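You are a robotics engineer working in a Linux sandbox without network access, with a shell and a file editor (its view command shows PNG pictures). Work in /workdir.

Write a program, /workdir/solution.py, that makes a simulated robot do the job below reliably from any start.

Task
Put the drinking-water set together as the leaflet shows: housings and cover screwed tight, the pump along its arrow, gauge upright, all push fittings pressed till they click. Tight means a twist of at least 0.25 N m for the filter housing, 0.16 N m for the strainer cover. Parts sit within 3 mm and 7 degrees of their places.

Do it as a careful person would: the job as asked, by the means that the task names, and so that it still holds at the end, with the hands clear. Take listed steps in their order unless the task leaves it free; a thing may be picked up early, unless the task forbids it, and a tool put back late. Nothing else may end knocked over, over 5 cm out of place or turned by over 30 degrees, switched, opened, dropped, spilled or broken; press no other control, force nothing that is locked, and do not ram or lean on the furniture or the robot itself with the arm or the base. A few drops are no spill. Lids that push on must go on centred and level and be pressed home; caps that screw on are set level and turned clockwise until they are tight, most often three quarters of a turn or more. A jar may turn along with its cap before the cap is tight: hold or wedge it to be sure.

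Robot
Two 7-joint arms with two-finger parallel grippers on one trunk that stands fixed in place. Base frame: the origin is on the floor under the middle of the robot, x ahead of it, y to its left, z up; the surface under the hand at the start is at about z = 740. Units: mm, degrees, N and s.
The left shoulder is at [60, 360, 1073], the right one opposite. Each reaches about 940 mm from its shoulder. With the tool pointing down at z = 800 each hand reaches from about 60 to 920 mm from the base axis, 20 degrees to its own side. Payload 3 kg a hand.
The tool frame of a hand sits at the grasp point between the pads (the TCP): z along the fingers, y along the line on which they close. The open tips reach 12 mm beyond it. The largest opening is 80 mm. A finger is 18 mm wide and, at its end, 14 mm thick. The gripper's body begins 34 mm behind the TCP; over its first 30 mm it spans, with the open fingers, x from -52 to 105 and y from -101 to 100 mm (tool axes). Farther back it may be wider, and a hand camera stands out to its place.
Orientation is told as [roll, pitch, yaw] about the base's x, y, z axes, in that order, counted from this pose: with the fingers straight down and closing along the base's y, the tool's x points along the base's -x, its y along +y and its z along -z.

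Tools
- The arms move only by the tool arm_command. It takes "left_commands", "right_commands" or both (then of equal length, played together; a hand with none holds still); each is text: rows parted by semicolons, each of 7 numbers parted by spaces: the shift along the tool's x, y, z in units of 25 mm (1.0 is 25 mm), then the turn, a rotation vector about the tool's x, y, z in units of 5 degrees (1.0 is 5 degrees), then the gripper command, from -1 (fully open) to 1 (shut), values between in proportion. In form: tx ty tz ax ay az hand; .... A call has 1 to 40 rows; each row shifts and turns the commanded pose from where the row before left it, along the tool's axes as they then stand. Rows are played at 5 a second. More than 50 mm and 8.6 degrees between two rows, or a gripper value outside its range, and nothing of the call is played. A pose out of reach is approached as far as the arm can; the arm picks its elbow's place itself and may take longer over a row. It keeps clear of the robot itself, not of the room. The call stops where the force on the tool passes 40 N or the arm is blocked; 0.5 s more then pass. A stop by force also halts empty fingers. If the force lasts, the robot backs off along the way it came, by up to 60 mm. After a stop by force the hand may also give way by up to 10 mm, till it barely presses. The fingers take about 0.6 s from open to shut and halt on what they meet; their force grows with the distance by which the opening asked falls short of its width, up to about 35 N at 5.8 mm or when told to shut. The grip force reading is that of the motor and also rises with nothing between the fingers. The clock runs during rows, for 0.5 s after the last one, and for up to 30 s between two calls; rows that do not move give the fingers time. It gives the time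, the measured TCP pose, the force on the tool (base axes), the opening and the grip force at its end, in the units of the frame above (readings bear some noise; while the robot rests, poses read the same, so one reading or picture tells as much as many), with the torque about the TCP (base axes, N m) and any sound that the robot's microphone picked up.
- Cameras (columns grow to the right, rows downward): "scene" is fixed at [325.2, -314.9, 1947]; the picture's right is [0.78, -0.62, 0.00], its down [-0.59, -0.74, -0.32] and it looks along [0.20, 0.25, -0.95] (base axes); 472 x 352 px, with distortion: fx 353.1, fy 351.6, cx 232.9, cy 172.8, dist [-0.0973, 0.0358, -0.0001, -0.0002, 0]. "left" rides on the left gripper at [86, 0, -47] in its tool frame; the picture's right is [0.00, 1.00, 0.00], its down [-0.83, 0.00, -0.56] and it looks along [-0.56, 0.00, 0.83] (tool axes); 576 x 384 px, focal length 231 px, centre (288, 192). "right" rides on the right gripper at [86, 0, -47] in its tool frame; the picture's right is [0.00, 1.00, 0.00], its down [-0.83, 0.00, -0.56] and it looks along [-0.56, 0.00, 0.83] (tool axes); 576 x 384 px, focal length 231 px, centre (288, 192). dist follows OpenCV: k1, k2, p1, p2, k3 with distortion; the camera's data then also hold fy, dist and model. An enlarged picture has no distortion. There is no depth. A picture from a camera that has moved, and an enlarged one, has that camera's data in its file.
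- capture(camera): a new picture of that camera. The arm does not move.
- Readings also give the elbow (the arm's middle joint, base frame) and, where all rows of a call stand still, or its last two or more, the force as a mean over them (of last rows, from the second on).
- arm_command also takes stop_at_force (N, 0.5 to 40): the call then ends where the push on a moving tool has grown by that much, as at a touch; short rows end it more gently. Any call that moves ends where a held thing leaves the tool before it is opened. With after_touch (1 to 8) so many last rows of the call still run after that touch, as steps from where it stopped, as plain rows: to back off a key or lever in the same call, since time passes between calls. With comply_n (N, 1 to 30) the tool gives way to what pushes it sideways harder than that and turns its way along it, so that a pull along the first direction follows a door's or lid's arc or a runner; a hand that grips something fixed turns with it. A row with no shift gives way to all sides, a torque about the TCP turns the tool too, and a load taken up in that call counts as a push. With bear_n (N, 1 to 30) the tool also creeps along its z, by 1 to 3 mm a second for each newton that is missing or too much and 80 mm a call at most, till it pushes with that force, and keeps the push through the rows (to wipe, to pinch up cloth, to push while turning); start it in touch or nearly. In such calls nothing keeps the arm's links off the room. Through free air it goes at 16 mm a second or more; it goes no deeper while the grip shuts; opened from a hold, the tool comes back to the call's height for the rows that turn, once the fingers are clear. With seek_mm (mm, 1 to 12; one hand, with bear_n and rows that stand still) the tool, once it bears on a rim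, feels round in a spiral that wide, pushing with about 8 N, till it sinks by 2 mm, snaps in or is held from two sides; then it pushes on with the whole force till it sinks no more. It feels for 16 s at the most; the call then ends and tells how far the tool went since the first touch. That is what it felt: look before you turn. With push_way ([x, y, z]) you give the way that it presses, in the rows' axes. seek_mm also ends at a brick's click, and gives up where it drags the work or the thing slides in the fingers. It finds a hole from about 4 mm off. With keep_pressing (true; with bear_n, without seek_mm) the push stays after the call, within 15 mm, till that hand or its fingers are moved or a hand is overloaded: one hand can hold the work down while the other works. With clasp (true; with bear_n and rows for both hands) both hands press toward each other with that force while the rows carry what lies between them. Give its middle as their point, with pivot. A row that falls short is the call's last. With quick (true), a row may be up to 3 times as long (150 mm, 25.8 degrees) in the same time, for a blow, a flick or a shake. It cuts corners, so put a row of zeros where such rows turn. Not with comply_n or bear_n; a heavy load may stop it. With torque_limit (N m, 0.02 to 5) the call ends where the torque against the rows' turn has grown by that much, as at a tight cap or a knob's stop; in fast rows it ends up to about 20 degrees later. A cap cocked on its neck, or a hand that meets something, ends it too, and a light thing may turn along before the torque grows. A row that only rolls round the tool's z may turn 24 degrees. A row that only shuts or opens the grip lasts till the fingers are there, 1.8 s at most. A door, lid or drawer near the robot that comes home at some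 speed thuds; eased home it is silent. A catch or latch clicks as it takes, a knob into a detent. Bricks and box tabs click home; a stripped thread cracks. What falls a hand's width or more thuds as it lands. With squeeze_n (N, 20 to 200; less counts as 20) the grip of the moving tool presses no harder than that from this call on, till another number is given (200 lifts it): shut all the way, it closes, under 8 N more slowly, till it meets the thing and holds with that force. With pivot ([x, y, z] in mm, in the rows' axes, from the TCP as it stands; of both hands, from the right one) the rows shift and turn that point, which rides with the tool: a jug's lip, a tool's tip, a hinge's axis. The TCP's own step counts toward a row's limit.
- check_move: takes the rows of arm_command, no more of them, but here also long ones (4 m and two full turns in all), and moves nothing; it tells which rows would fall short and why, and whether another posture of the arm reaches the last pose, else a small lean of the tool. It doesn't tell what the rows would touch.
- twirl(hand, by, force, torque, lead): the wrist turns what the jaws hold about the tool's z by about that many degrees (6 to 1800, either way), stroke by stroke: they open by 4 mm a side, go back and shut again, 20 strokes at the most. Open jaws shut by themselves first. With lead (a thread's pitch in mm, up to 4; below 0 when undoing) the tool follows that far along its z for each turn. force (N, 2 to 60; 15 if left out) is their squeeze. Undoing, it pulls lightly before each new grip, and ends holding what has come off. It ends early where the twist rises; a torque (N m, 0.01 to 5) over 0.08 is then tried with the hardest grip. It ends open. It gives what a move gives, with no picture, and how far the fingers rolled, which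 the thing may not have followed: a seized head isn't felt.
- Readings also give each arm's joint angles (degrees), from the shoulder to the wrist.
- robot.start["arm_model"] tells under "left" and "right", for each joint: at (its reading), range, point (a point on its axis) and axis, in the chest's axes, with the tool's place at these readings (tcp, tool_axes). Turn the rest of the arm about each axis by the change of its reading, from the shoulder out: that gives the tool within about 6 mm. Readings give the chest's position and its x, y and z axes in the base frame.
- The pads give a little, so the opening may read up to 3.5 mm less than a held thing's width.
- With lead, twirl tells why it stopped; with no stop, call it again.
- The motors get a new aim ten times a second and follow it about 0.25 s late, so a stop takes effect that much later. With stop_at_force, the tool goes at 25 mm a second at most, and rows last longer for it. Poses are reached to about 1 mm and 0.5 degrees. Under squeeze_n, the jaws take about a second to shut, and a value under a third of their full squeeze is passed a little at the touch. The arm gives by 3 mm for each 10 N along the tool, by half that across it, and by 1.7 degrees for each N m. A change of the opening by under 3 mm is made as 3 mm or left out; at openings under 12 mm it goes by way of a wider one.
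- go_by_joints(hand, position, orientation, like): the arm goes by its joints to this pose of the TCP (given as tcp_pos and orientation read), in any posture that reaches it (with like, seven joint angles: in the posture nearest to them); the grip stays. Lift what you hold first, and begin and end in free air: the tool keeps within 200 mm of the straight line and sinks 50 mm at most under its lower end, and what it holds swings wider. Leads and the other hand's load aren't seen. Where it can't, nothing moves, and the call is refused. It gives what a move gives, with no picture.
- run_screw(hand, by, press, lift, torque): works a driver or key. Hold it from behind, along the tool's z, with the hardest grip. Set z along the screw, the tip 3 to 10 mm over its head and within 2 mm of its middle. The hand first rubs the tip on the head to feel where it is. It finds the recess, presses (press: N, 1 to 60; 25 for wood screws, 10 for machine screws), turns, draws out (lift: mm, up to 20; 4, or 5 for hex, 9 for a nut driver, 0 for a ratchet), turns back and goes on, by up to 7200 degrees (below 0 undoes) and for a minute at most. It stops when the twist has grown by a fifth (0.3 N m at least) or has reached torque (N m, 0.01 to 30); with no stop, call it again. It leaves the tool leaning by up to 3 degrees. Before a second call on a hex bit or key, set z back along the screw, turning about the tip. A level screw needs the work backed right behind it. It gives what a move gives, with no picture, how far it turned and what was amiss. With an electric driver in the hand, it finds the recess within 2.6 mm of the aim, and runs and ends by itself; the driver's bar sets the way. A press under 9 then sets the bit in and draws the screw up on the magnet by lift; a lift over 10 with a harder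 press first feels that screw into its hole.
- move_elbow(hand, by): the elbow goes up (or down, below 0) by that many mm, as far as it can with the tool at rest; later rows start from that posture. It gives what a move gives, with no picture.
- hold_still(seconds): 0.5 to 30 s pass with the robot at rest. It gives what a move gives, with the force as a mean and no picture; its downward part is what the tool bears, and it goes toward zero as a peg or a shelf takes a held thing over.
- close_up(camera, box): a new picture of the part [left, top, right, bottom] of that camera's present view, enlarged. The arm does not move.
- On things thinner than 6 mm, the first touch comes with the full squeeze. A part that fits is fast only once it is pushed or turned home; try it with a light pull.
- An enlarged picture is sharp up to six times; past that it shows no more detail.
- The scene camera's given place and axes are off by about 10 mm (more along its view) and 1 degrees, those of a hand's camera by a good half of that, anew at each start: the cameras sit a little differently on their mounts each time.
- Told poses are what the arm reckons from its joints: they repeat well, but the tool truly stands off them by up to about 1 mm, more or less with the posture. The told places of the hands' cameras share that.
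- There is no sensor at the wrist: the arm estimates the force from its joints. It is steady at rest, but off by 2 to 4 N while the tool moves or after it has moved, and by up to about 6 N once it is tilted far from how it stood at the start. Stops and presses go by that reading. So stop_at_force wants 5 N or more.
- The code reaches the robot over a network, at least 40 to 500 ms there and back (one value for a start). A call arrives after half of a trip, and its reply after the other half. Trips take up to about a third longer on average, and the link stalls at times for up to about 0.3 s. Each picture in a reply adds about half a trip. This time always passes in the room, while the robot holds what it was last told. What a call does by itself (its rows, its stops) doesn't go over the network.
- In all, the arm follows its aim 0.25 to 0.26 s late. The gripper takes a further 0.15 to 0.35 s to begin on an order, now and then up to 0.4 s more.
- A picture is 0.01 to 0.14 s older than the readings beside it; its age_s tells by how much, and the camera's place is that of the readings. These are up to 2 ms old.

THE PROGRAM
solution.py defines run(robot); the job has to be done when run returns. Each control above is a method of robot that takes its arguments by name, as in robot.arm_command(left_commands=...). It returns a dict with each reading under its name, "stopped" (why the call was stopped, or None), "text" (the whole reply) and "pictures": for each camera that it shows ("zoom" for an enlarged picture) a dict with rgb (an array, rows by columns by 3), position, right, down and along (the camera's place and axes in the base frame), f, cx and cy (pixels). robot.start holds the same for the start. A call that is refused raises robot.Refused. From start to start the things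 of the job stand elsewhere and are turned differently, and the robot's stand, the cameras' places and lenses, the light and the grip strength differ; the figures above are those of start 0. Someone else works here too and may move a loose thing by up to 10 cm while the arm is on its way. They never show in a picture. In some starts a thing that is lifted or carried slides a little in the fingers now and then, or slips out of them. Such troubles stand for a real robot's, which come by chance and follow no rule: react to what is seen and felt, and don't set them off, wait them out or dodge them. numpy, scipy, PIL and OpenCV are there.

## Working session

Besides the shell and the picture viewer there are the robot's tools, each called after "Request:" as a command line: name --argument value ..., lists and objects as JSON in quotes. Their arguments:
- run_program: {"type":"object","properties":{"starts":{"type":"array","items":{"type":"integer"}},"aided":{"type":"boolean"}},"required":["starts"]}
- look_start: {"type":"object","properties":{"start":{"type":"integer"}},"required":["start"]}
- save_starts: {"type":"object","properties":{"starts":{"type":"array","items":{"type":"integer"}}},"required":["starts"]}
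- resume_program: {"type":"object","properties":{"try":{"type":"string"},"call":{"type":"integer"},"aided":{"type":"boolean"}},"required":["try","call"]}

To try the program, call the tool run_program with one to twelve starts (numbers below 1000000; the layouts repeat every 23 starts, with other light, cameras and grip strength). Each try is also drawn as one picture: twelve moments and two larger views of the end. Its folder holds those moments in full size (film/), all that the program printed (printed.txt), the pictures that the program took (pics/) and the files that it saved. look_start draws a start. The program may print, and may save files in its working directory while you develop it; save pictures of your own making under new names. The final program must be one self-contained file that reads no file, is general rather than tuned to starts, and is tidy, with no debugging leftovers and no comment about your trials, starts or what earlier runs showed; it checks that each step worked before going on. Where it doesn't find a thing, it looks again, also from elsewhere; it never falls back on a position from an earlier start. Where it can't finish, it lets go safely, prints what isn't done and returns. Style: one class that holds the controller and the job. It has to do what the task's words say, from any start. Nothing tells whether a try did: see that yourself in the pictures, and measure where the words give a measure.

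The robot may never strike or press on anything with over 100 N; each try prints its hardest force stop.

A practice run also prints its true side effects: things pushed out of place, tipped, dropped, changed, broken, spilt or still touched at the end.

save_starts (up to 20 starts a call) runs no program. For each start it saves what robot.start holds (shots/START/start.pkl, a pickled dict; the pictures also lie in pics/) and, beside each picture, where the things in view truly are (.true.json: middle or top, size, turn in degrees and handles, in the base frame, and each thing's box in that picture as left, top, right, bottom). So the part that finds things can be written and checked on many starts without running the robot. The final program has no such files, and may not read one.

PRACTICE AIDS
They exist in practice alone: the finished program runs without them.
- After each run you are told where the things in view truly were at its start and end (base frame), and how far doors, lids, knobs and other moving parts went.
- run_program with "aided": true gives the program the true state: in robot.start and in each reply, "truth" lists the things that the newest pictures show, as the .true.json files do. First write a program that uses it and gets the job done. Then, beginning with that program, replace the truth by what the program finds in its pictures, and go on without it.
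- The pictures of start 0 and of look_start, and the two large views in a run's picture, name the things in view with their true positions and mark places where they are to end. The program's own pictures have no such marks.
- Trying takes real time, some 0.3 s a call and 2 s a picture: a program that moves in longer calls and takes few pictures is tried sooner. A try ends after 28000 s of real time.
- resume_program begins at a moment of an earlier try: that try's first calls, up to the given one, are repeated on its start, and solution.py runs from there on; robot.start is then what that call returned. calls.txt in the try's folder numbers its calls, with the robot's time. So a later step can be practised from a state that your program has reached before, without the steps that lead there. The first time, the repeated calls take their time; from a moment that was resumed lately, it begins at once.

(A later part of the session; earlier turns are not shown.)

```bash
cd /workdir; cat src/50_arm.py src/60_room.py
```

```text
# ---------------------------------------------------------------- the arms

SIDES = {"left": -1, "right": 1}
SHOULDERS = {"left": np.array([60.0, 360.0, 1073.0]), "right": np.array([60.0, -360.0, 1073.0])}
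UPPER_ARM, FOREARM = np.array([82.5, 0, 316]), np.array([-82.5, 0, 384])
WRIST_OFFSET, HAND_LENGTH, STRETCH = 88.0, 207.0, 717.5
LIMITS = np.array([[-164, -99, -164, 33, -164, -33, -209], [164, 99, 164, 174, 164, 179, 119]], float)
EASY_JOINTS, EASY_RANGE = np.array([0, 15, 0, 105, 0, 65, -45]), np.array([110, 90, 60, 100, 100, 90, 190])


def shoulder_distance(spots):
    """How far spots of the table are from under the nearer shoulder."""
    return np.min([norm(spots - shoulder[:2]) for shoulder in SHOULDERS.values()], 0)


def about(axis, angles):
    """Rotation matrices about y (axis 1) or z (axis 2)."""
    radians = np.radians(angles)
    result = np.zeros(np.shape(angles) + (3, 3))
    a, b = (axis + 1) % 3, (axis + 2) % 3
    result[..., axis, axis] = 1
    result[..., a, a] = result[..., b, b] = np.cos(radians)
    result[..., b, a], result[..., a, b] = np.sin(radians), -np.sin(radians)
    return result


def arm_at(hand, joints):
    """The elbow, the wrist and the tool's pose at given joint readings."""
    q = np.moveaxis(joints * np.where(np.arange(7) % 2, 1, SIDES[hand]), -1, 0)
    upper = about(2, q[0]) @ about(1, q[1]) @ about(2, q[2])
    lower = upper @ about(1, q[3])
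    last = lower @ about(2, q[4]) @ about(1, q[5])
    elbow = SHOULDERS[hand] + upper @ UPPER_ARM
    wrist = elbow + lower @ FOREARM
    return Record(elbow=elbow, wrist=wrist, tool=pose(wrist + last @ (-WRIST_OFFSET, 0, HAND_LENGTH), last @ about(2, q[6])))


def reach_left(tools):
    """For each hand and tool pose, how much farther the arm could stretch."""
    shoulders = np.array([carry(inverse(tools), shoulder) for shoulder in SHOULDERS.values()])
    return STRETCH - np.hypot(norm(shoulders[..., :2]) - WRIST_OFFSET, shoulders[..., 2] + HAND_LENGTH)


def posture(hand, tools, like=None):
    """For each tool pose the easiest joint readings, or those nearest to others, and their strain (inf: out of reach)."""
    tools = np.reshape(tools, (-1, 1, 4, 4))
    seventh = np.arange(LIMITS[0, 6] + 8, LIMITS[1, 6] - 5, 5.0)
    last = tools[..., :3, :3] @ about(2, -SIDES[hand] * seventh)
    back = SHOULDERS[hand] - tools[..., :3, 3] + last @ (-WRIST_OFFSET, 0, HAND_LENGTH)
    x, y, z = np.moveaxis((back[..., None] * last).sum(-2), -1, 0)
    cosine = (norm(back) ** 2 - norm(UPPER_ARM) ** 2 - norm(FOREARM) ** 2) / (2 * norm(UPPER_ARM) * norm(FOREARM))
    fourth = np.degrees(np.arccos(np.clip(cosine, -1, 1))) + angle_between(UPPER_ARM, FOREARM)
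    u, _, w = np.moveaxis(-FOREARM - about(1, -fourth) @ UPPER_ARM, -1, 0)
    swing = np.degrees(np.arcsin(np.clip(-y / u, -1, 1)))
    options = []
    for fifth in (swing, wrap(180 - swing)):
        sixth = wrap(np.degrees(np.arctan2(u * np.cos(np.radians(fifth)), w) - np.arctan2(x, z)) - 70) + 70
        upper = last @ about(1, -sixth) @ about(2, -fifth) @ about(1, -fourth)
        first, third = heading(upper[..., 2]), heading(upper[..., 2, :] * (-1, 1, 1))
        flip = np.abs(first) + np.abs(third) > 180
        second = np.degrees(np.arccos(np.clip(upper[..., 2, 2], -1, 1))) * (1 - 2 * flip)
        joints = np.stack([SIDES[hand] * wrap(first + 180 * flip), second, SIDES[hand] * wrap(third + 180 * flip), fourth,
                           SIDES[hand] * fifth, sixth, seventh + 0 * x], -1)
        room = np.minimum(joints - LIMITS[0], LIMITS[1] - joints)
        elbow_rise = upper[..., 2, :] @ UPPER_ARM + 0.45 * back[..., 2]
        strain = (((joints - EASY_JOINTS) / EASY_RANGE) ** 2 + 3 * ramp(room, 25, 0) ** 2).sum(-1) + 3 * ramp(elbow_rise, 150, 0) ** 2
        possible = (np.abs(y) < np.abs(u)) & (room.min(-1) > 2) & (elbow_rise > 0)
        options.append((joints, np.where(possible, strain, np.inf)))
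    joints, strain = (np.concatenate(part, 1) for part in zip(*options))
    choice = strain if like is None else 0.2 * strain + (((joints - np.reshape(like, (-1, 1, 7))) / 40) ** 2).sum(-1)
    best = np.arange(len(tools)), choice.argmin(1)
    return Record(joints=joints[best], strain=strain[best])


def rows_through(poses, stride, swing=8.0):
    """The shifts and turns of command rows that lead straight from each pose to the next."""
    rows = []
    for start, end in zip(poses, poses[1:]):
        shift, twist = end[:3, 3] - start[:3, 3], turn_of(start[:3, :3].T @ end[:3, :3])
        count = int(max(1, np.ceil(norm(shift) / stride), np.ceil(norm(twist) / swing)))
        for i in range(count):
            axes = start[:3, :3] @ turn(twist * i / count)
            rows.append([*(axes.T @ shift / count / 25), *(twist / count / 5)])
    return rows


def rows_text(rows):
    return "; ".join(" ".join(f"{value:.4f}" for value in row) for row in rows)


def straight_pieces(places):
    """The ends of the fewest like pieces of a way, none of which bulges or sags much."""
    for count in (1, 2, 3, 4, 6):
        ends = np.linspace(0, len(places) - 1, count + 1).astype(int)
        pieces = [places[a:b + 1] for a, b in zip(ends, ends[1:])]
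        if all(norm(piece - np.linspace(piece[0], piece[-1], len(piece))).max() < 160 and piece[:, 2].min() > piece[[0, -1], 2].min() - 35
               for piece in pieces):
            break
    return ends[1:]


CAMERA_TILT, FOCAL, PICTURE = 34.2, 231.0, np.array([576, 384])
CAMERA = pose((86, 0, -47), turn(-CAMERA_TILT * Y) @ turn(90 * Z))


def looking(point, bearing, slant, distance, above=10.0):
    """The tool pose whose camera sees a point from a bearing and a slant, so many degrees above its middle."""
    axes = turn(bearing * Z) @ turn((CAMERA_TILT - above - slant) * Y) @ DOWN
    eye = np.asarray(point, float) + turn(bearing * Z) @ turn(-slant * Y) @ (distance * Z)
    return pose(eye - axes @ CAMERA[:3, 3], axes)


# ---------------------------------------------------------------- room for the hand

MAP_CORNER, MAP_CELL, MAP_SIZE = np.array([100.0, -900.0]), 2.0, (600, 900)
MARGINS, MARGIN_COSTS = (2, 4, 8, 16), (np.inf, 2.0, 1.0, 0.3)
LEG_COST, LIFT = 5.0, 110.0


def height_maps(things, floor=TABLE, filled=None):
    """The heights of the things' tops, for each margin once, raised and widened by it.

    Posts and sockets that go into or round the thing filled are left out.
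    """
    heights = np.zeros(MAP_SIZE, np.float32)
    for thing in things:
        back = inverse(thing.frame)
        for solid in thing.sort.solids:
            corners = carry(thing.frame, solid.corners)
            top = np.append(corners.mean(0)[:2], corners[:, 2].max())
            if filled and distance_to(filled.sort.solids, carry(inverse(filled.frame), top)) < 0:
                continue
            low, high = np.clip((np.array([corners.min(0), corners.max(0)])[:, :2] - MAP_CORNER) // MAP_CELL + [[0], [2]], 0, MAP_SIZE).astype(int)
            window = heights[low[0]:high[0], low[1]:high[1]]
            cells = MAP_CORNER + MAP_CELL * (low + np.moveaxis(np.indices(window.shape), 0, -1))
            enter, leave = crossing(solid, carry(back, np.insert(cells, 2, top[2], axis=2)), -back[:3, 2])
            window[:] = np.maximum(window, (top[2] - enter) * (enter < leave))
    discs = [cv2.getStructuringElement(cv2.MORPH_ELLIPSE, (int(2 * margin / MAP_CELL) + 1,) * 2) for margin in MARGINS]
    return [np.maximum(cv2.dilate(heights, disc) + margin / 2, floor) for disc, margin in zip(discs, MARGINS)]


def headroom(maps, points):
    """For each map and each set of points, how far the set stays over the map."""
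    cells = np.clip(np.rint((points[..., :2] - MAP_CORNER) / MAP_CELL), 0, np.array(MAP_SIZE) - 1).astype(np.int32)
    index = cells[..., 0] * MAP_SIZE[1] + cells[..., 1]
    return np.array([(points[..., 2] - heights.ravel()[index]).min(-1) for heights in maps])


def band(profile, low, high, spacing):
    """Points on the skin of a profile in x and z that is drawn out along y."""
    corners = np.array(profile, float)
    rim = np.vstack([np.linspace(a, b, int(np.ceil(norm(b - a) / spacing)), endpoint=False) for a, b in zip(corners, np.roll(corners, 1, 0))])
    return np.vstack([np.insert(rim, 1, y, axis=1) for y in np.linspace(low, high, int(np.ceil((high - low) / spacing)) + 1)])


FINGER = np.vstack([band([(x, z) for x, _, z in solid.corners[[0, 1, 5, 4]]], *solid.corners[[0, 2], 1], 7) for solid in finger_solids(0)[3:]])
PALM = np.vstack([band([(-20, -36), (20, -36), (20, -55), (-20, -55)], -102, 102, 11),
                  band([(-21, -75), (21, -75), (22, -145), (-22, -145)], -102, 102, 24),
                  band([(-52, -45), (-20, -45), (-20, -85), (-52, -85)], -17, 17, 12),
                  band([(100, -52), (112, -71), (93, -85), (20, -102), (20, -90), (76, -66)], -17, 17, 12),
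                  *(circle(45, (0, 0, z), count=12) for z in (-112, -160, -210, -260))])
BOWL = np.vstack([circle(np.cos(dip), (0, 0, -np.sin(dip)), count=count) for dip, count in ((0, 12), (0.7, 10), (1.3, 4))])


def hand_points(tools, *openings):
    """Points on the hand at tool poses, with the fingers at each of the openings."""
    fingers = [carry(tools, FINGER * (1, side, 1)) + side * np.reshape(opening, (-1, 1, 1)) / 2 * tools[:, None, :3, 1]
               for opening in openings for side in (-1, 1)]
    return np.concatenate([carry(tools, PALM)] + fingers, 1)


def wrist_points(arm):
    """Points on the lower side of the wrist and the forearm."""
    forearm = arm.elbow - arm.wrist
    return np.concatenate([(arm.wrist + share * forearm)[:, None] + radius * BOWL for share, radius in ((0, 85), (0.3, 75), (0.6, 75))], 1)


def backed_off(tools, distance=35.0):
    """Tool poses drawn back as steeply as the fingers can slide off what is between them."""
    return shifted(tools, distance * unit(Z - tools[..., 2:3, 1] * tools[..., :3, 1]))


def awkwardness(tools):
    """What speaks against tool poses that lean far or have the camera below the fingers."""
    tilts = angle_between(tools[:, :3, 2], -Z)
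    return (tilts / 75) ** 2 + 6 * ramp(tilts, 50, 80) + np.maximum(-tools[:, 2, 0], 0)


def tool_costs(maps, tools, widths, openings):
    """For each hand and tool pose how awkward it is to come down there; inf where it can't be done."""
    widths, openings = (np.broadcast_to(values, len(tools)) for values in (widths, openings))
    costs = np.where(reach_left(tools) > 0, awkwardness(tools), np.inf)
    for part in batches(np.isfinite(costs).any(0)):
        touching = headroom(maps, hand_points(tools[part], widths[part], openings[part])) < 1
        costs[:, part] += np.where(touching.T, MARGIN_COSTS, 0).max(1)
    for part in batches(np.isfinite(costs).any(0) & (np.abs(tools[:, 2, 1]) > 0.1)):
        costs[:, part] += np.where(headroom(maps[:1], hand_points(backed_off(tools[part]), openings[part]))[0] < 1, np.inf, 0)
    for cost, hand in zip(costs, SIDES):
        for lift in (0, LIFT):
            for part in batches(np.isfinite(cost)):
                stance = posture(hand, shifted(tools[part], lift * Z))
                clear = headroom(maps[-1:], wrist_points(arm_at(hand, stance.joints)))[0] > 0
                cost[part] += np.where(clear, 0.25 * stance.strain, np.inf)
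    return costs


def batches(chosen, size=1000):
    numbers = np.flatnonzero(chosen)
    return [numbers[first:first + size] for first in range(0, len(numbers), size)]


def plan_route(maps, hand, joints, tool, openings, load):
    """Joint readings along the lowest way by the joints to over a tool pose; None if no way is clear.

    The way begins over the tool's present place. load: the points of a held thing in the tool's frame.
    """
    start = arm_at(hand, joints).tool
    levels = np.arange(min(start[2, 3], tool[2, 3]), 1150, 20.0)
    ends = [posture(hand, shifted(end, np.maximum(levels - end[2, 3], 0)[:, None] * Z), like)
            for end, like in ((start, joints), (tool, posture(hand, tool).joints))]
    for level, first, last, strain in zip(levels, ends[0].joints, ends[1].joints, ends[0].strain + ends[1].strain):
        path = np.linspace(joints if level <= start[2, 3] else first, last, 37)
        arm = arm_at(hand, path)
        points = np.concatenate([hand_points(arm.tool, *openings), wrist_points(arm), carry(arm.tool, load)], 1)
        if np.isfinite(strain) and headroom(maps[-1:], points).min() > 12:
            return path
    return None


# ---------------------------------------------------------------- planning

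def hold_costs(maps, sort, holds, frames, steepest, letting_go=False):
    """For a thing at each of the poses and each mode (a hand and a hold): the cost and the tool's pose.

    steepest: how far the line on which the jaws close may slope.
    """
    spins = pose(axes=about(2, np.arange(sort.spins) * 360 / sort.spins))
    tools = frames[:, None, None] @ spins @ np.array([hold.frame for hold in holds])[:, None]
    slopes = np.abs(tools[..., 2, 1])
    usable = (slopes < steepest) & (tools[..., 2, 2] < -0.2)
    widths, openings, extras = np.array([(hold.release - 9, hold.release, hold.cost) if letting_go else (hold.width, hold.opening, hold.cost)
                                         for hold in holds]).T[:, np.nonzero(usable)[1]]
    costs = np.full((len(SIDES),) + usable.shape, np.inf)
    costs[:, usable] = tool_costs(maps, tools[usable], widths, openings) + extras / 2 + 6 * slopes[usable]
    tools = np.take_along_axis(tools[None], costs.argmin(-1)[..., None, None, None], 3)[:, :, :, 0]
    return Record(costs=np.hstack(costs.min(-1)), tools=np.concatenate(tools, 1))


def body_points(thing):
    """Points a little inside a resting thing's skin."""
    model = thing.sort.shape
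    points = carry(thing.frame, np.vstack([outline(model, 1e4 * axis)[0] for axis in (X, Y)]))
    return points - 4 * unit((points - carry(thing.frame, model.middle)) * (1, 1, 0)) + 3 * Z


def odd_pick(maps, thing, lengthwise):
    """The best grasp of a lying round thing among all places, leans and rolls, also askew, so that the closing jaws turn it."""
    own, skin = height_maps([thing], floor=0)[:1], carry(inverse(thing.frame), body_points(thing))
    body, random = max(thing.sort.solids, key=lambda solid: (solid.half[0], solid.half[2])), np.random.default_rng(0)
    if lengthwise:
        width, radius = 2 * thing.sort.shape.middle[2], thing.sort.solids[0].radii[0]
        ranges = [(width / 2,) * 2, (90, 90), (-radius - 8, radius + 8), (-15, 15)]
    else:
        width, radius, room = 2 * body.half[0], 0, body.half[2] - 0.3 * body.half.min()
        ranges = [(body.centre[2] - room, body.centre[2] + room), (25, 155), (0, 0), (-30, 30)]
    low, high = np.array(ranges + [heading(-thing.frame[2]) + (-32, 32) * np.ones(2), (0, 11), (-6, 6), (width + 7, min(width + 24, 80)), (-1, 1)]).T
    trials = random.uniform(low, high, (5000, len(low)))
    for share in (0.15, 0.1, 0.06, 0.04, 0.02, 0.01, 0):
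        height, lean, sideways, skew, spin, offset, aside, opening, flip = trials.T
        frames = pose(axes=about(2, spin)) @ pose(np.c_[-offset, sideways, height], about(1, -lean) @ DOWN @ about(2, 180 * (flip > 0) + 90 * lengthwise))
        tools = thing.frame @ frames
        tools = pose(tools[:, :3, 3] + aside[:, None] * tools[:, :3, 1] * (1, 1, 0), about(2, skew) @ tools[:, :3, :3])
        points = hand_points(tools, opening, width)
        gaps = [headroom(maps[:1], points)[0] - 2, headroom(own, hand_points(tools, opening))[0] - 1,
                headroom(maps[:1], carry(tools @ inverse(frames), skin))[0], reach_left(tools).max(0) - 3]
        bite = np.minimum(12 * np.sin(np.radians(lean)) + 9 * np.abs(np.cos(np.radians(lean))) - offset, 9 - np.abs(sideways)) + radius
        flaws = 5 * ramp(bite, 9, 1) ** 2 + np.abs(skew) / 10 + np.abs(aside) / 6 + np.abs(height - body.centre[2]) / 40 + 6 * np.abs(tools[:, 2, 1])
        marks = flaws + awkwardness(tools) + 2 * (headroom(maps[1:2], points)[0] < 1) + 3 * np.sqrt(np.maximum(-np.array(gaps), 0)).sum(0)
        best = np.argsort(marks)[:150]
        trials = np.vstack([trials[best], np.clip(random.normal(np.repeat(trials[best], 9, 0), share * (high - low)), low, high)])
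    costs = tool_costs(maps, tools[best], width, opening[best]) + np.where(np.min(gaps, 0) > -0.5, 1 + flaws, np.inf)[best]
    number = costs.min(0).argmin()
    opening = opening[best[number]]
    return Record(hold=Record(frame=frames[best[number]], width=width, opening=opening, release=min(width + 10, opening), cost=4.0),
                  costs=costs[:, number], tool=tools[best[number]])


def pick_costs(others, thing, thorough=True):
    """The holds for taking a thing and, for each mode, the cost and the tool's pose."""
    sort, maps = thing.sort, height_maps(others)
    usual = hold_costs(maps, sort, sort.holds, thing.frame[None], 0.55)
    odd = Record(hold=sort.holds[0], costs=np.inf, tool=np.eye(4))
    if thorough and usual.costs.min() > 3.5 and sort.spins == ROUND and abs(thing.frame[2, 2]) < 0.3:
        ways = (False, True)[:1 + (sort.shape.middle[2] < 36)]
        odd = min((odd_pick(maps, thing, lengthwise) for lengthwise in ways), key=lambda pick: pick.costs.min())
    ends = len(sort.holds) * np.array([1, 2])
    return Record(holds=sort.holds + [odd.hold], costs=np.insert(usual.costs[0], ends, odd.costs), tools=np.insert(usual.tools[0], ends, odd.tool, 0))


def pick_cost(others, thing, thorough=True):
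    return pick_costs(others, thing, thorough).costs.min()


def lay_poses(maps, sort, count=12):
    """Poses in which a thing may be put down on the roomiest spots of the table."""
    room = cv2.distanceTransform(np.uint8(maps[0] <= TABLE), cv2.DIST_L2, 5)[::5, ::5] * MAP_CELL
    grid = MAP_CORNER + 5 * MAP_CELL * np.moveaxis(np.indices(room.shape), 0, -1)
    near = (grid[..., 0] > 380) & (shoulder_distance(grid) < 700) & (np.abs(grid[..., 1]) < 480)
    appeal = np.where(near & (room > min(sort.shape.reach, 45) + 22), np.minimum(room, 100) - 0.2 * norm(grid - (520, 0)), -np.inf)
    frames = []
    while count and np.isfinite(appeal.max()):
        cell = np.unravel_index(appeal.argmax(), appeal.shape)
        for rest in sort.rests[:sort.lays]:
            repeats = sort.spins if abs(rest[2, 2]) > 0.99 else 1
            frames += [resting(sort.shape, turn(yaw * Z) @ rest, grid[cell], TABLE) for yaw in np.arange(0, 360 / repeats, 30)]
        appeal[norm(grid - grid[cell]) < 80] = -np.inf
        count -= 1
    return np.array(frames).reshape(-1, 4, 4)


def plan_leg(others, sort, holds, starting, goal, lay=False):
    """The next carry on the cheapest way to the goal; None if there is no way.

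    starting: what it costs to begin in each mode. With lay, this carry has to end on the table.
    """
    final = hold_costs(height_maps(others, filled=Record(sort=sort, frame=goal)), sort, holds, goal[None], 0.55, letting_go=True)
    onward, direct = np.full(len(starting), np.inf), final.costs[0] + (np.inf if lay else 0)
    if (starting + direct).min() > starting.min() + LEG_COST:
        maps = height_maps(others)
        spots = lay_poses(maps, sort)
        laid = hold_costs(maps, sort, holds, spots, 0.2)
        for _ in range(3 * bool(len(spots))):
            remaining = (laid.costs + np.minimum(final.costs[0], onward)).min(1) + LEG_COST * (3 if sort is GAUGE else 1)
            onward = (laid.costs + remaining[:, None]).min(0)
    total = starting + np.minimum(direct, onward)
    mode = total.argmin()
    if not np.isfinite(total[mode]):
        return None
    hold, last = holds[mode % len(holds)], direct[mode] <= onward[mode]
    tool = final.tools[0, mode] if last else laid.tools[(laid.costs[:, mode] + remaining).argmin(), mode]
    return Record(cost=total[mode], mode=mode, hand=list(SIDES)[mode // len(holds)], hold=hold, last=last, target=tool @ inverse(hold.frame))


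def pushers(middle, way, top):
    """Tool poses and openings for pushing a thing one way, each at many places along that way."""
    bearings = [heading(middle - shoulder) for shoulder in SHOULDERS.values()]
    bearings = [0, *bearings, *(bearing + wrap(4 * (heading(way) - bearing)) / 4 for bearing in bearings)]
    axes = np.array([turn(bearing * Z) @ turn(-tilt * Y) @ DOWN @ turn(yaw * Z)
                     for bearing in np.unique(np.round(bearings)) for tilt in (0, 12, 22, 30, 38) for yaw in range(0, 360, 90)])
    for opening in (0.0, 80.0):
        lowest = hand_points(pose(axes=axes), opening)[..., 2].min(1)
        for height in (2.5, 0.3 * (top - TABLE), 0.55 * (top - TABLE)):
            places = middle * (1, 1, 0) + (TABLE + height - lowest)[:, None, None] * Z + np.arange(-96, 50, 3.0)[:, None] * way
            yield from ((tools, opening) for tools in pose(places, axes[:, None]))


def plan_push(others, thing):
    """A straight push with the fingers that leaves a thing where it can be taken; None if there is none."""
    sort, middle, hull = thing.sort, carry(thing.frame, thing.sort.shape.middle), carry(thing.frame, thing.sort.shape.hull)
    maps, own, best = height_maps(others), height_maps([thing], floor=0)[:1], None
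    body, distances = body_points(thing), np.arange(10, 220, 10.0)
    for axis in thing.frame[:3, :3].T[np.abs(thing.frame[2, :3]) < 0.5]:
        rolls = sort.spins == ROUND and abs(axis @ thing.frame[:3, 2]) + abs(thing.frame[2, 2]) < 0.5
        for way in unit(np.outer((1, -1), axis * (1, 1, 0))):
            free = np.minimum.accumulate(headroom(maps[:1], body + distances[:, None, None] * way)[0]) > 0
            gains = np.array([pick_cost(others, Record(sort=sort, frame=shifted(thing.frame, distance * way)), False) + distance / 30 + 3 * rolls
                              if clear and distance % 20 == 0 else np.inf for distance, clear in zip(distances, free)])
            if not np.isfinite(gains.min()):
                continue
            for tools, opening in pushers(middle, way, hull[:, 2].max()):
                gaps = headroom(own, hand_points(tools, opening))[0]
                starts = np.flatnonzero((np.minimum(gaps[:-7], gaps[1:-6]) > 0) & (gaps[2:-5] <= 0) & (gaps[7:] < -8))
                for start in tools[starts]:
                    path = shifted(start, np.append(0, distances + 7)[:, None] * way)
                    if headroom(maps[:1], hand_points(path[:1], opening)).min() < 1:
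                        continue
                    totals = np.maximum.accumulate(tool_costs(maps, path, opening, opening), 1)[:, 1:] + gains
                    totals += opening / 40 + 10 * np.abs(start[:3, :2].T @ way).min()
                    side, index = np.unravel_index(totals.argmin(), totals.shape)
                    if totals.min() < (best.cost if best else np.inf):
                        best = Record(cost=totals.min(), hand=list(SIDES)[side], opening=opening, tool=start, end=path[index + 1],
                                      target=shifted(thing.frame, distances[index] * way))
    return best
```

```bash
cd /workdir; sed -n 1,300p src/70_job.py
```

```text
# ---------------------------------------------------------------- the controller and the job

SEARCH_ORDER = [BOARD, RING, RING, RING, RACK, PUMP, *CARTRIDGES[1:], LINK, LINK, *TAILS, GAUGE, CARTRIDGES[0], MESH,
                HOUSING, HOUSING, HOUSING, COVER]
PARKS = {hand: pose((380, -520 * side, 1080), DOWN) for hand, side in SIDES.items()}


class Assembler:
    """Works with one hand at a time while the other one is parked."""

    def __init__(self, robot):
        self.robot, self.now = robot, robot.start
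        self.hand, self.held, self.clicks = None, None, 0
        self.openings = dict.fromkeys(SIDES, 80.0)
        self.mounts, self.plates = dict.fromkeys(SIDES, np.eye(4)), {}
        self.things, self.floor, self.bench = [], TABLE + 115, None

    # ------------------------------------------------------------ moving

    def call(self, control, **arguments):
        self.now = getattr(self.robot, control)(**arguments)
        self.clicks += "snap" in str(self.now.get("heard"))
        return self.now["stopped"]

    def read(self, name):
        return np.array(self.now[f"{self.hand}_{name}"])

    def tool(self):
        return pose(self.read("tcp_pos"), Rotation.from_euler("xyz", self.read("orientation"), degrees=True).as_matrix() @ DOWN)

    def play(self, rows, **options):
        """Plays rows of shifts and turns with the grip as it is; tells why they were stopped, if they were."""
        rows = [[*row, 1 - self.openings[self.hand] / 40] for row in rows]
        for first in range(0, len(rows), 40):
            if self.call("arm_command", **{self.hand + "_commands": rows_text(rows[first:first + 40])}, **options):
                break
        return self.now["stopped"]

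    def line(self, tool, stride=30.0, **options):
        return self.play(rows_through([self.tool(), tool], stride), **options)

    def settle(self, tool):
        for _ in range(3):
            if is_near(tool, self.tool(), 0.5, 0.35) or self.line(tool):
                break

    def jaws(self, opening, **options):
        if opening != self.openings[self.hand]:
            self.openings[self.hand] = opening
            self.play(np.zeros((2, 6)), **options)

    def use(self, hand):
        if self.hand not in (None, hand):
            self.go(PARKS[self.hand])
        self.hand = hand

    def others(self, thing=None):
        return [other for other in self.things if other is not thing and not other.lost]

    def travel(self, tool, stride):
        if self.line(tool, stride):
            raise RuntimeError(f"the arm was stopped: {self.now['stopped']}")

    def go(self, tool, opening=None, detour=True):
        """Takes the tool up, over everything and down to a pose; up there the jaws go to the opening."""
        load = carry(inverse(self.held.grip), self.held.thing.sort.shape.hull) if self.held else np.zeros((0, 3))
        maps = height_maps(self.others(self.held and self.held.thing), max(self.floor, TABLE + 62))
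        openings = [self.read("grip_width")] + [opening] * (opening is not None)
        path = plan_route(maps, self.hand, self.read("joint angles"), tool, openings, load)
        if path is None or not self.follow(path, opening):
            if not detour:
                raise RuntimeError("there is no way for the arm")
            self.go(pose((480, -250 * SIDES[self.hand], 1080), DOWN), opening, False)
            return self.go(tool, opening, False)
        if not is_near(tool, self.tool(), 2, 1):
            self.travel(tool, 14)

    def follow(self, path, opening):
        """Goes up to the start of a way and along it, in pieces that are nearly straight; tells whether it got there."""
        tools, start = arm_at(self.hand, path).tool, 0
        rise = tools[0, 2, 3] - self.tool()[2, 3]
        if rise > 4:
            self.travel(shifted(self.tool(), rise * Z), 30)
        if opening is not None:
            self.jaws(opening)
        for end in straight_pieces(tools[:, :3, 3]):
            angles = Rotation.from_matrix(tools[end, :3, :3] @ DOWN).as_euler("xyz", degrees=True)
            try:
                if self.call("go_by_joints", hand=self.hand, position=tools[end, :3, 3].tolist(), orientation=angles.tolist(), like=path[end].tolist()):
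                    raise RuntimeError(f"the arm was stopped: {self.now['stopped']}")
            except self.robot.Refused:
                self.play(rows_through([self.tool(), *tools[end:start:-3][::-1]], 30))
            if not is_near(tools[end], self.tool(), 12, 6):
                return False
            start = end
        return True

    def go_to_best(self, tools, opening, others, extras=0.0, above=0.0):
        """Goes, with the hand that it suits best, over the easiest of the tool poses; gives its number."""
        costs = tool_costs(height_maps(others, self.floor), tools, opening, opening) + extras + self.change_costs()[:, None]
        if not np.isfinite(costs.min()):
            raise RuntimeError("there is no room for the hand")
        side, number = np.unravel_index(costs.argmin(), costs.shape)
        self.use(list(SIDES)[side])
        self.go(shifted(tools[number], above * Z), None if self.held else opening)
        return number

    def change_costs(self):
        return np.array([0.0 if hand == self.hand else 0.8 for hand in SIDES])

    # ------------------------------------------------------------ looking

    def view_of(self, picture):
        view = make_view(picture, self.mounts[self.hand])
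        view.blockers = [(finger_solids(self.read("grip_width"), 1.5), self.tool())]
        return view

    def look(self):
        return self.view_of(self.robot.capture(camera=self.hand)["pictures"][self.hand])

    def zoom(self, point, reach, thing=None):
        """An enlarged view round a point, in which all other things count as hiding what lies behind them."""
        camera = self.tool() @ CAMERA @ self.mounts[self.hand]
        half = np.clip(FOCAL * reach / norm(point - camera[:3, 3]), 32, PICTURE[1] / 2) * PICTURE / PICTURE[1]
        centre = np.clip(pixels(Record(camera=camera, f=FOCAL, centre=PICTURE / 2), point), half, PICTURE - half)
        box = [int(value) for value in np.r_[centre - half, centre + half]]
        view = self.view_of(self.robot.close_up(camera=self.hand, box=box)["pictures"]["zoom"])
        view.blockers += [(other.sort.solids, other.frame) for other in self.others(thing) if norm(other.frame[:3, 3] - point) < 300]
        return view

    def measure(self, thing, spread=(4, 4, 0.7, 0.3, 0.3, 5)):
        """Takes a close look at a resting thing and corrects its pose; tells whether it was there."""
        sort = thing.sort
        view = self.zoom(carry(thing.frame, sort.shape.middle), 1.25 * sort.shape.reach + 10, thing)
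        fits = fit_twins([view], sort, thing.frame, spread)
        lead = thing.lead + fits[0].score - fits[-1].score
        fit = fits[0] if lead >= 0 else fits[-1]
        if sort is GAUGE:
            fit = fit_part([view], sort, face_label(view, fit.frame), spread)
        seen = fit.score > sort.plain * (0.6 if thing.faint else 1)
        if seen:
            thing.frame, thing.lead = on_table(sort, fit.frame), min(abs(lead), 0.1)
        return seen

    def sight_seat(self, view, step, held=None):
        """Corrects where this hand takes the plate to be, from a view of a step's place."""
        blockers = [blocker for blocker in view.blockers if blocker[0] is not BASE.solids] + ([(held.sort.solids, held.frame)] if held else [])
        plate = self.plates[self.hand]
        fit = fit_pose([Record(**{**vars(view), "blockers": blockers})], PLATE, plate, (1.2, 1.2, 0.6, 0.05, 0.05, 0.1),
                       pivot=carry(plate, (*step.at, 20)), spans=(4, 2, 1.5), contrast=7.0, guesses=100)
        return fit.frame if fit.score > 0.3 else plate

    def overview(self, hand, middle):
        """Views of one side of the table, and of the plate from round about."""
        side, views = SIDES[hand], []
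        self.use(hand)
        for point, bearing, slant, distance in (((500, middle[1] - 20 * side, TABLE), 10, 8, 390), ((500, middle[1] - 380 * side, TABLE), 0, 5, 420),
                                                ((800, middle[1] - 380 * side, TABLE), 0, 32, 470), ((820, middle[1] - 80 * side, TABLE), 12, 30, 440),
                                                (middle, -20, 48, 260), (middle, 70, 40, 270), (middle, 130, 20, 290)):
            outward = wrap(heading(point - SHOULDERS[hand]) - bearing * side)
            tools = np.array([looking(point, bearing * side + share * outward, slant + share * (52 - slant), distance + 150 * share)
                              for share in np.linspace(0, 1, 7)])
            possible = np.isfinite(tool_costs(height_maps(self.others(), self.floor), tools, 80, 80)[list(SIDES).index(hand)])
            if possible.any():
                self.go(tools[possible.argmax()], 80.0)
                views.append(self.look())
        return views

    def look_round(self, point, count=2):
        """Views of a point from different sides."""
        ways = np.array([(bearing, slant, distance) for bearing in range(0, 360, 30) for slant in (10, 25, 40, 52) for distance in (260, 360, 500)], float)
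        tools, views = np.array([looking(point, *way) for way in ways]), []
        target = Record(camera=pose(np.append(point[:2], TABLE + 12)), blockers=[(other.sort.solids, other.frame) for other in self.others()])
        extras = ways[:, 1] / 30 + ways[:, 2] / 100 + 4 * blocked(target, (tools @ CAMERA)[:, :3, 3])
        for _ in range(count):
            number = self.go_to_best(tools, 80.0, self.others(), extras)
            extras = extras + 3 * ramp(np.abs(wrap(ways[:, 0] - ways[number, 0])), 90, 0)
            views.append(self.look())
        return views

    def prepare(self, views, thing=None):
        """Sorts the pixels of views by colour, leaving out the known things."""
        for view in views:
            view.blockers[1:] = [(other.sort.solids, other.frame) for other in self.others(thing) if other.sort.name in (BASE.name, LEAFLET.name, BOARD.name)]
            paint(view, self.bench)
        for other in self.others(thing):
            if other.sort is not RACK or thing is None or thing.sort is not RING:
                set_aside(views, other.sort.solids, other.frame)
        return views

    def survey(self):
        """Finds the plate, gauges both cameras on it and finds everything else."""
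        for hand in SIDES:
            self.use(hand)
        for point in ((560, -60, TABLE), (640, -200, TABLE), (640, 100, TABLE)):
            self.go(looking(point, 10, 10, 400))
            view = self.look()
            found = fit_pose([view], PLATE, find_plate(view), (10, 10, 6, 0.7, 0.7, 1.2), spans=(20, 10, 5, 3), guesses=1500)
            if found.score > 0.42:
                break
        else:
            raise RuntimeError("the base plate wasn't found")
        plate, views = pose(np.append(found.frame[:2, 3], PLATE_TOP), turn(heading(found.frame[:3, 0]) * Z)), []
        for hand in ("right", "left"):
            own = self.overview(hand, plate[:3, 3])
            gauged = calibrate(own, plate)
            if gauged is None:
                raise RuntimeError("the base plate can't be measured")
            self.mounts[hand], self.plates[hand] = gauged.mount, gauged.plate
            for view in own:
                view.camera = view.told @ gauged.mount
            views += own[:4]
        self.bench = plate[:2, 3] + np.array([(-410, -675), (420, 675)])
        self.note(BASE, self.plates["right"])
        self.note(LEAFLET, find_leaflet(self.prepare(views), plate).frame)
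        self.prepare(views)
        for sort in SEARCH_ORDER:
            hit = match(views, sort, sort.rests[:1 + sort.shape.clear], sort.level, self.bench)
            if hit and not hit.sure:
                views += self.prepare(self.look_round(hit.frame[:3, 3]))
            if not (hit and hit.sure):
                hit = match(views, sort, sort.rests, sort.level, self.bench)
            self.note(sort, hit.frame if hit and hit.sure else None)
            if hit and hit.sure:
                set_aside(views, sort.solids, hit.frame)
        self.floor = TABLE

    def note(self, sort, frame):
        self.things.append(Record(sort=sort, frame=frame, lost=frame is None, loose=bool(sort.holds), faint=False, lead=0.0,
                                  doubts=np.zeros(2 * len(sort.holds) + 2)))

    def best_match(self, views, sort):
        hits = filter(None, (match(views, sort, sort.rests, level, self.bench) for level in {sort.level, TABLE}))
        return max(hits, key=lambda hit: hit.share + 1.5 * hit.score, default=None)

    def seek(self, thing):
        """Looks for a thing that isn't where it was expected: first near by, then all over the table."""
        print(f"looking for the {thing.sort.name}")
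        thing.lost, self.floor, views, seen = True, TABLE + 115, [], []
        try:
            for attempt in range(thing.frame is None, 3):
                if attempt:
                    hand = sorted(SIDES, key=lambda hand: thing.frame is None or norm(thing.frame[:3, 3] - SHOULDERS[hand]))[attempt - 1]
                    views += self.prepare(self.overview(hand, self.plates[hand][:3, 3]), thing)
                else:
                    seen.append(np.append(thing.frame[:2, 3], TABLE))
                    views += self.prepare(self.look_round(seen[-1]), thing)
                hit = self.best_match(views, thing.sort)
                if hit and all(norm(hit.frame[:3, 3] - point) > 100 for point in seen):
                    seen.append(hit.frame[:3, 3])
                    views += self.prepare(self.look_round(seen[-1]), thing)
                    hit = self.best_match(views, thing.sort)
                if hit and hit.sure:
                    thing.frame, thing.lost, thing.lead = hit.frame, False, 0.0
                    return
        finally:
            self.floor = TABLE

    # ------------------------------------------------------------ deciding

    def goal_of(self, step, height=None, plate=None):
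        return (self.plates["right"] if plate is None else plate) @ pose((*step.at, step.release if height is None else height))

    def built_before(self, step):
        """The parts that will stand on the plate by the time of a step."""
        return [Record(sort=earlier.sort, frame=self.goal_of(earlier, earlier.seat)) for earlier in STEPS[:step.number]]

    def leg_for(self, thing, step, others, lay=False):
        sort = thing.sort
        start = pick_costs(others, thing)
        starting = start.costs + thing.doubts + np.repeat(self.change_costs(), len(start.holds))
        leg = plan_leg(others + self.built_before(step) * lay, sort, start.holds, starting, self.goal_of(step), lay)
        return leg and Record(**vars(leg), thing=thing, step=step, tool=start.tools[leg.mode], act=self.bring)

    def move_for(self, thing, step, others, lay=False):
        """A carry for a thing, or else a push after which it can be taken."""
        leg = self.leg_for(thing, step, others, lay)
        if leg or np.isfinite(pick_cost(others, thing)):
            return leg
        push = plan_push(others, thing)
        return push and Record(**vars(push), thing=thing, last=False, act=self.shove)

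    def next_move(self, things, step, lay=False):
        """The best next move for any of the like things, or one that takes a neighbour out of their way."""
        legs = [self.leg_for(thing, step, self.others(thing), lay) for thing in things]
        if any(legs):
            return min(filter(None, legs), key=lambda leg: leg.cost)
        for thing in things:
            others, places = self.others(thing), np.array([thing.frame[:3, 3], self.goal_of(step)[:3, 3]])
            near = sorted((other for other in others if other.loose), key=lambda other: norm(other.frame[:3, 3] - places).min())[:4]
            for plan in (self.leg_for, self.move_for):
                for gone in [[]] + [[other] for other in near] + [near]:
                    move = plan(thing, step, [other for other in others if not any(other is one for one in gone)], lay)
                    if move and not gone:
                        return move
                    for other in gone if move else ():
                        aside = self.leg_for(other, last_step(other.sort), self.others(other), lay=True)
                        if aside:
                            return aside
        return None
```

```bash
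cd /workdir; sed -n 300,600p src/70_job.py
```

```text
        return None

    # ------------------------------------------------------------ handling

    def approach(self, move, opening):
        """Comes over a thing and checks on it; gives the tool's pose for the move, or None if it has to be planned anew."""
        thing, expected = move.thing, move.thing.frame
        self.use(move.hand)
        self.go(shifted(backed_off(move.tool), 35 * Z), opening)
        if not self.measure(thing):
            self.seek(thing)
            thing.faint = norm(thing.frame[:3, 3] - expected[:3, 3]) < 8
            return None
        tool = thing.frame @ inverse(expected) @ move.tool
        possible = np.isfinite(tool_costs(height_maps(self.others(thing)), tool[None], opening, opening)[list(SIDES).index(self.hand), 0])
        return tool if is_near(expected, thing.frame, *((5, 7) if possible else (1.2, 1.5))) else None

    def shove(self, push):
        tool = self.approach(push, push.opening)
        if tool is not None:
            tool = pose(np.append(tool[:2, 3], push.tool[2, 3]), push.tool[:3, :3])
            self.line(shifted(tool, 60 * Z))
            self.line(tool, 5, stop_at_force=10)
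            if self.tool()[2, 3] < tool[2, 3] + 3:
                way = push.end[:3, 3] - push.tool[:3, 3]
                self.line(shifted(self.tool(), way), 4, stop_at_force=14)
                self.line(shifted(self.tool(), -4 * unit(way)))
                push.thing.frame = push.target
            self.line(shifted(self.tool(), 70 * Z))
            self.seek(push.thing)

    def take(self, leg):
        """Picks a thing up; tells whether it is held."""
        thing, hold = leg.thing, leg.hold
        tool = self.approach(leg, hold.opening)
        if tool is None:
            return False
        self.line(backed_off(tool))
        self.settle(backed_off(tool))
        for _ in range(2):
            if not self.line(tool, 5, stop_at_force=9):
                self.settle(tool)
                break
        if is_near(tool, self.tool(), 3, 3):
            self.jaws(RING_SQUASHED if thing.sort is RING else 0.0, squeeze_n=thing.sort.squeeze)
            if thing.sort is RING or abs(self.read("grip_width") - hold.width + 1) < 4.5:
                grip = hold.frame @ pose((inverse(tool) @ self.tool())[:3, 3] * (1, 0, 1))
                self.held = Record(thing=thing, grip=grip, width=self.read("grip_width"))
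                self.line(backed_off(self.tool(), 15), 5)
                return True
            self.jaws(hold.opening)
        thing.doubts[leg.mode] += 3
        self.line(backed_off(self.tool()))
        return False

    def check_hold(self, reach):
        """Corrects how the held thing sits in the fingers; gives the view, or None if the thing is gone."""
        thing, tool = self.held.thing, self.tool()
        sort, thing.frame = thing.sort, tool @ inverse(self.held.grip)
        if self.read("grip_width") < self.held.width - 6:
            return None
        view = self.zoom(carry(thing.frame, sort.shape.middle) - reach / 2 * Z, 1.15 * sort.shape.reach + reach / 2 + 8, thing)
        squash = np.diag([1, self.held.width / (2 * sort.solids[0].half[0]) if sort is RING else 1, 1, 1])
        options = dict(axes=tool[:3, :3], pivot=tool[:3, 3])
        firm = fit_twins([view], sort, thing.frame @ squash, (1.2, 0.7, 1.2, 0.5, 1, 0.5), spans=(3, 2, 1.5), guesses=100, **options)
        slid = fit_part([view], sort, thing.frame @ squash, (6, 0.7, 6, 1, 8, 1), (14, 6, 3, 1.5), guesses=2000, **options)
        fit = (firm[0], slid, firm[-1])[np.argmax([firm[0].score, slid.score - 0.06, firm[-1].score - 0.04 - thing.lead])]
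        if fit.score > sort.plain:
            thing.frame = fit.frame @ inverse(squash)
            self.held.grip = inverse(thing.frame) @ tool
        return view if fit.score > sort.plain or sort is not RING else None

    def replan_held(self, leg, lay):
        sort = leg.thing.sort
        holds = [Record(**{**vars(leg.hold), "frame": self.held.grip})] + sort.holds
        starting = np.where(np.arange(2 * len(holds)) == len(holds) * list(SIDES).index(self.hand), 0, np.inf)
        new = plan_leg(self.others(leg.thing), sort, holds, starting, self.goal_of(leg.step), lay)
        if new is None:
            raise RuntimeError(f"the {sort.name} sits badly in the fingers")
        leg.hold, leg.last, leg.target = new.hold, new.last, new.target

    def bring(self, leg):
        """Carries a thing to its place or to a spot on the table; tells whether it is at its place."""
        thing, step, misses = leg.thing, leg.step, 0
        if not self.take(leg):
            return False
        for _ in range(8):
            hover = step.entry + 8 - step.release if leg.last else 20
            self.go(shifted(leg.target @ self.held.grip, hover * Z))
            view = self.check_hold(25)
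            if view is None:
                raise RuntimeError(f"the {thing.sort.name} has slipped out")
            if not is_near(leg.hold.frame, self.held.grip, 5, 5):
                self.replan_held(leg, not leg.last)
                continue
            target = leg.target
            if leg.last:
                target = self.sight_seat(view, step, thing) @ inverse(self.plates["right"]) @ target
            if self.lower(target @ self.held.grip, hover, misses) or not leg.last:
                thing.frame = target
                self.let_go(leg.hold.release)
                return leg.last
            self.line(shifted(target @ self.held.grip, hover * Z), 8)
            misses += 1
            if misses == 3:
                thing.doubts[leg.mode] += 6
                self.replan_held(leg, True)
        raise RuntimeError(f"the {thing.sort.name} can't be put down")

    def lower(self, tool, hover, feel):
        """Sets the held thing straight down; with feel, it feels round for the way in. Tells whether it got down."""
        self.settle(shifted(tool, hover * Z))
        if hover > 40 and not self.line(shifted(tool, 14 * Z), 4, stop_at_force=8):
            self.settle(shifted(tool, 14 * Z))
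        for attempt in range(2):
            if attempt and feel:
                self.play(np.zeros((2, 6)), bear_n=8, seek_mm=4, push_way=(-self.tool()[2, :3]).tolist())
            self.line(shifted(self.tool(), (tool[2, 3] - 3 - self.tool()[2, 3]) * Z), 2, stop_at_force=7)
            if self.tool()[2, 3] < tool[2, 3] + 3:
                return True
        return False

    def let_go(self, opening):
        """Opens the jaws and leaves. Beside a cup they sink a little first, which strips it off a pad that it clings to."""
        thing, tool, self.held = self.held.thing, self.tool(), None
        self.jaws(opening)
        if thing.sort.shape.clear:
            room = headroom(height_maps(self.others())[:1], hand_points(tool[None], opening)).item()
            self.line(shifted(tool, -np.clip(room - 1, 2, 8) * Z), 3, stop_at_force=9)
        self.line(backed_off(tool), 12)
        self.line(shifted(self.tool(), 25 * Z))

    def tuck(self, thing, step):
        """Strokes a ring that hangs on its head down with the fingertips; tells whether it lies on the plate."""
        seat, yaws = thing.frame, np.arange(0, 360, 15)
        tools, extras = self.goal_of(step, step.seat) @ pose(17.5 * Z, about(2, yaws) @ DOWN), np.zeros(len(yaws))
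        for attempt in range(6):
            if attempt:
                number = self.go_to_best(tools, 47.0, self.others(thing), extras, above=35)
                extras += 3 * ramp(np.abs(wrap(2 * (yaws - yaws[number]))), 150, 0)
                tool = pose(seat[:3, 3] + 17.5 * Z, tools[number, :3, :3])
                self.settle(shifted(tool, 22 * Z))
                self.line(shifted(tool, -2 * Z), 2, stop_at_force=9)
                self.line(shifted(tool, 50 * Z), 15)
            fit = fit_part([self.zoom(seat[:3, 3], 50, thing)], RING, seat, (1.5, 1.5, 1.5, 1, 1, 0.1))
            if fit.score > 0.38 and is_near(seat, fit.frame, 3, 4):
                return True
        return False

    def screw(self, thing, step):
        """Turns a housing or the cover down, stroke by stroke, till it is tight; tells whether it is."""
        hold = thing.sort.holds[0]
        opening, yaws = hold.width + 18.0, np.arange(0, 360, 10)
        tools = self.goal_of(step, step.seat) @ pose(axes=about(2, yaws)) @ hold.frame
        free = headroom(height_maps(self.others(thing), filled=thing)[:1], hand_points(tools, opening))[0] > 0
        arcs = np.array([np.abs(wrap(yaws[~free] - yaw)).min(initial=110) - 10 for yaw in yaws])
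        seventh = np.array([posture(hand, tools).joints[:, 6] for hand in SIDES])
        arcs = np.minimum(arcs, np.minimum(seventh - LIMITS[0, 6], LIMITS[1, 6] - seventh) - 35)
        number = self.go_to_best(tools, opening, self.others(thing), np.where(arcs >= 20, -arcs / 15, np.inf), above=55)
        arc = arcs[list(SIDES).index(self.hand), number]
        plate = self.sight_seat(self.zoom(carry(self.plates[self.hand], (*step.at, 20)), 110, thing), step, thing)
        start = shifted(plate @ inverse(self.plates["right"]) @ tools[number] @ pose(axes=turn(-arc * Z)), (step.release - step.seat) * Z)
        self.line(shifted(start, 40 * Z))
        self.line(start, 5, stop_at_force=9)
        turned, tight = 0.0, False
        for _ in range(int(1900 / arc / 2) + 3):
            if tight or not is_near(start, self.tool(), 4, 3):
                break
            self.settle(start)
            stopped = self.call("twirl", hand=self.hand, by=float(2 * arc), force=30, torque=step.torque, lead=THREAD_PITCH)
            rolled, self.openings[self.hand] = self.now.get("fingers rolled", 0), float(self.read("grip_width"))
            turned, tight = turned + rolled, "torque asked" in str(stopped)
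            if self.read("grip_width") < hold.width + 8:
                self.jaws(opening)
            if not tight:
                start[2, 3] = max(tools[0, 2, 3], start[2, 3] - THREAD_PITCH * rolled / 360)
                self.play(np.tile([0, 0, 0, 0, 0, -rolled / 50], (10, 1)))
                self.line(start)
        self.line(shifted(self.tool(), 55 * Z), 15)
        return tight and turned > 850

    def press(self, thing, step):
        """Presses a fitting home with the shut fingertips; tells whether it clicked."""
        leans = [np.eye(3)] + [turn(tilt * axis) for tilt in (6, 12, 20) for axis in (X, -X, Y, -Y)]
        axes = np.array([turn(yaw * Z) @ DOWN @ lean for yaw in range(0, 360, 15) for lean in leans])
        tilts = angle_between(axes[:, :, 2], -Z)
        for point in thing.sort.presses * 2:
            if self.clicks:
                break
            top = carry(self.goal_of(step, step.seat), point)
            tools = pose(top - 12.3 * axes[:, :, 2], axes)
            clear = headroom(height_maps([thing])[:1], hand_points(shifted(tools, 9 * Z), 0))[0] > 0
            tool = tools[self.go_to_best(tools, 0.0, self.others(thing), np.where(clear, tilts / 6, np.inf), above=20)]
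            plate = self.sight_seat(self.zoom(top - 25 * Z, 70, thing), step, thing)
            tool = plate @ inverse(self.plates["right"]) @ tool
            self.settle(shifted(tool, 15 * Z))
            self.line(shifted(tool, -4 * Z), 2, stop_at_force=6)
            for force in (16, 24, 30):
                if not self.clicks:
                    self.play(np.zeros((8, 6)), bear_n=force, push_way=(-self.tool()[2, :3]).tolist())
            self.line(shifted(self.tool(), 25 * Z), 10)
        return self.clicks > 0

    # ------------------------------------------------------------ the job

    def carry_out(self, move):
        """Makes a move; after a mishap the hand is emptied and lifted."""
        try:
            return move.act(move)
        except RuntimeError as mishap:
            print(mishap)
        self.play(np.zeros((3, 6)))
        if self.held and self.check_hold(25):
            move.thing.doubts[move.mode] += 4
            self.set_down()
        self.held = None
        self.seek(move.thing)
        return False

    def set_down(self):
        """Puts the held thing on the table as it is."""
        thing, axes = self.held.thing, (self.tool() @ inverse(self.held.grip))[:3, :3]
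        spots = lay_poses(height_maps(self.others(thing)), thing.sort)
        tools = np.array([resting(thing.sort.shape, axes, spot[:3, 3], TABLE) for spot in spots]) @ self.held.grip
        only = np.array([[0.0 if hand == self.hand else np.inf] for hand in SIDES])
        tool = tools[self.go_to_best(tools, self.openings[self.hand], self.others(thing), only, above=20)]
        self.lower(tool, 20, False)
        thing.frame = self.tool() @ inverse(self.held.grip)
        self.let_go(min(80.0, float(self.read("grip_width")) + 20))

    def clear_the_back(self):
        """Brings forward the parts that the growing set would shut in."""
        fixed = [thing for thing in self.others() if not thing.loose]
        for thing in sorted((thing for thing in self.others() if thing.loose), key=lambda thing: -thing.sort.shape.reach):
            step = last_step(thing.sort)
            for _ in range(7):
                if thing.lost or pick_cost(fixed + self.built_before(step), thing) < min(pick_cost(fixed, thing), 20) + 3:
                    break
                move = self.next_move([thing], step, lay=True)
                if move is None:
                    break
                self.carry_out(move)

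    def fasten(self, thing, step):
        """Makes a part fast that was let go at its place; tells whether it is, or gives None if it has to be taken again."""
        seat = thing.frame = shifted(thing.frame, (step.landing - step.release) * Z)
        seen = step.finish in (None, "press") and self.measure(thing, (1.5, 1.5, 1.5, 1, 1, 2))
        if seen and not is_near(seat, thing.frame, 4, 5):
            return None
        if getattr(self, step.finish)(thing, step) if step.finish else seen:
            return True
        self.seek(thing)
        return False if thing.lost else None

    def mount(self, step):
        """Does one step of the leaflet; tells whether it is sure to be done."""
        for _ in range(14):
            things = [thing for thing in self.things if thing.sort is step.sort and thing.loose]
            if all(thing.lost for thing in things):
                self.seek(things[0])
            move = self.next_move([thing for thing in things if not thing.lost], step)
            if move is None:
                break
            self.clicks = 0
            done = self.fasten(move.thing, step) if self.carry_out(move) else None
            if done is not None:
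                move.thing.frame, move.thing.loose, move.thing.lost = self.goal_of(step, step.seat), False, False
                return done
        raise RuntimeError(f"the {step.sort.name} can't be brought to its place")

    def run(self):
        undone = list(STEPS)
        try:
            self.survey()
            self.clear_the_back()
            for step in STEPS:
                if self.mount(step):
                    undone = [other for other in undone if other is not step]
                    print(f"{step.sort.name}: in place")
        except (RuntimeError, self.robot.Refused) as trouble:
            print(f"stopped: {trouble}")
        self.withdraw()
        print("not done: " + ", ".join(step.sort.name for step in undone) if undone else "the set is together")

    def withdraw(self):
        """Sets down what the hand still holds and takes the hand away."""
        try:
            if self.held:
                self.set_down()
            self.go(PARKS[self.hand])
        except (RuntimeError, self.robot.Refused) as trouble:
            print(f"the hand stays where it is: {trouble}")


def run(robot):
    Assembler(robot).run()
```

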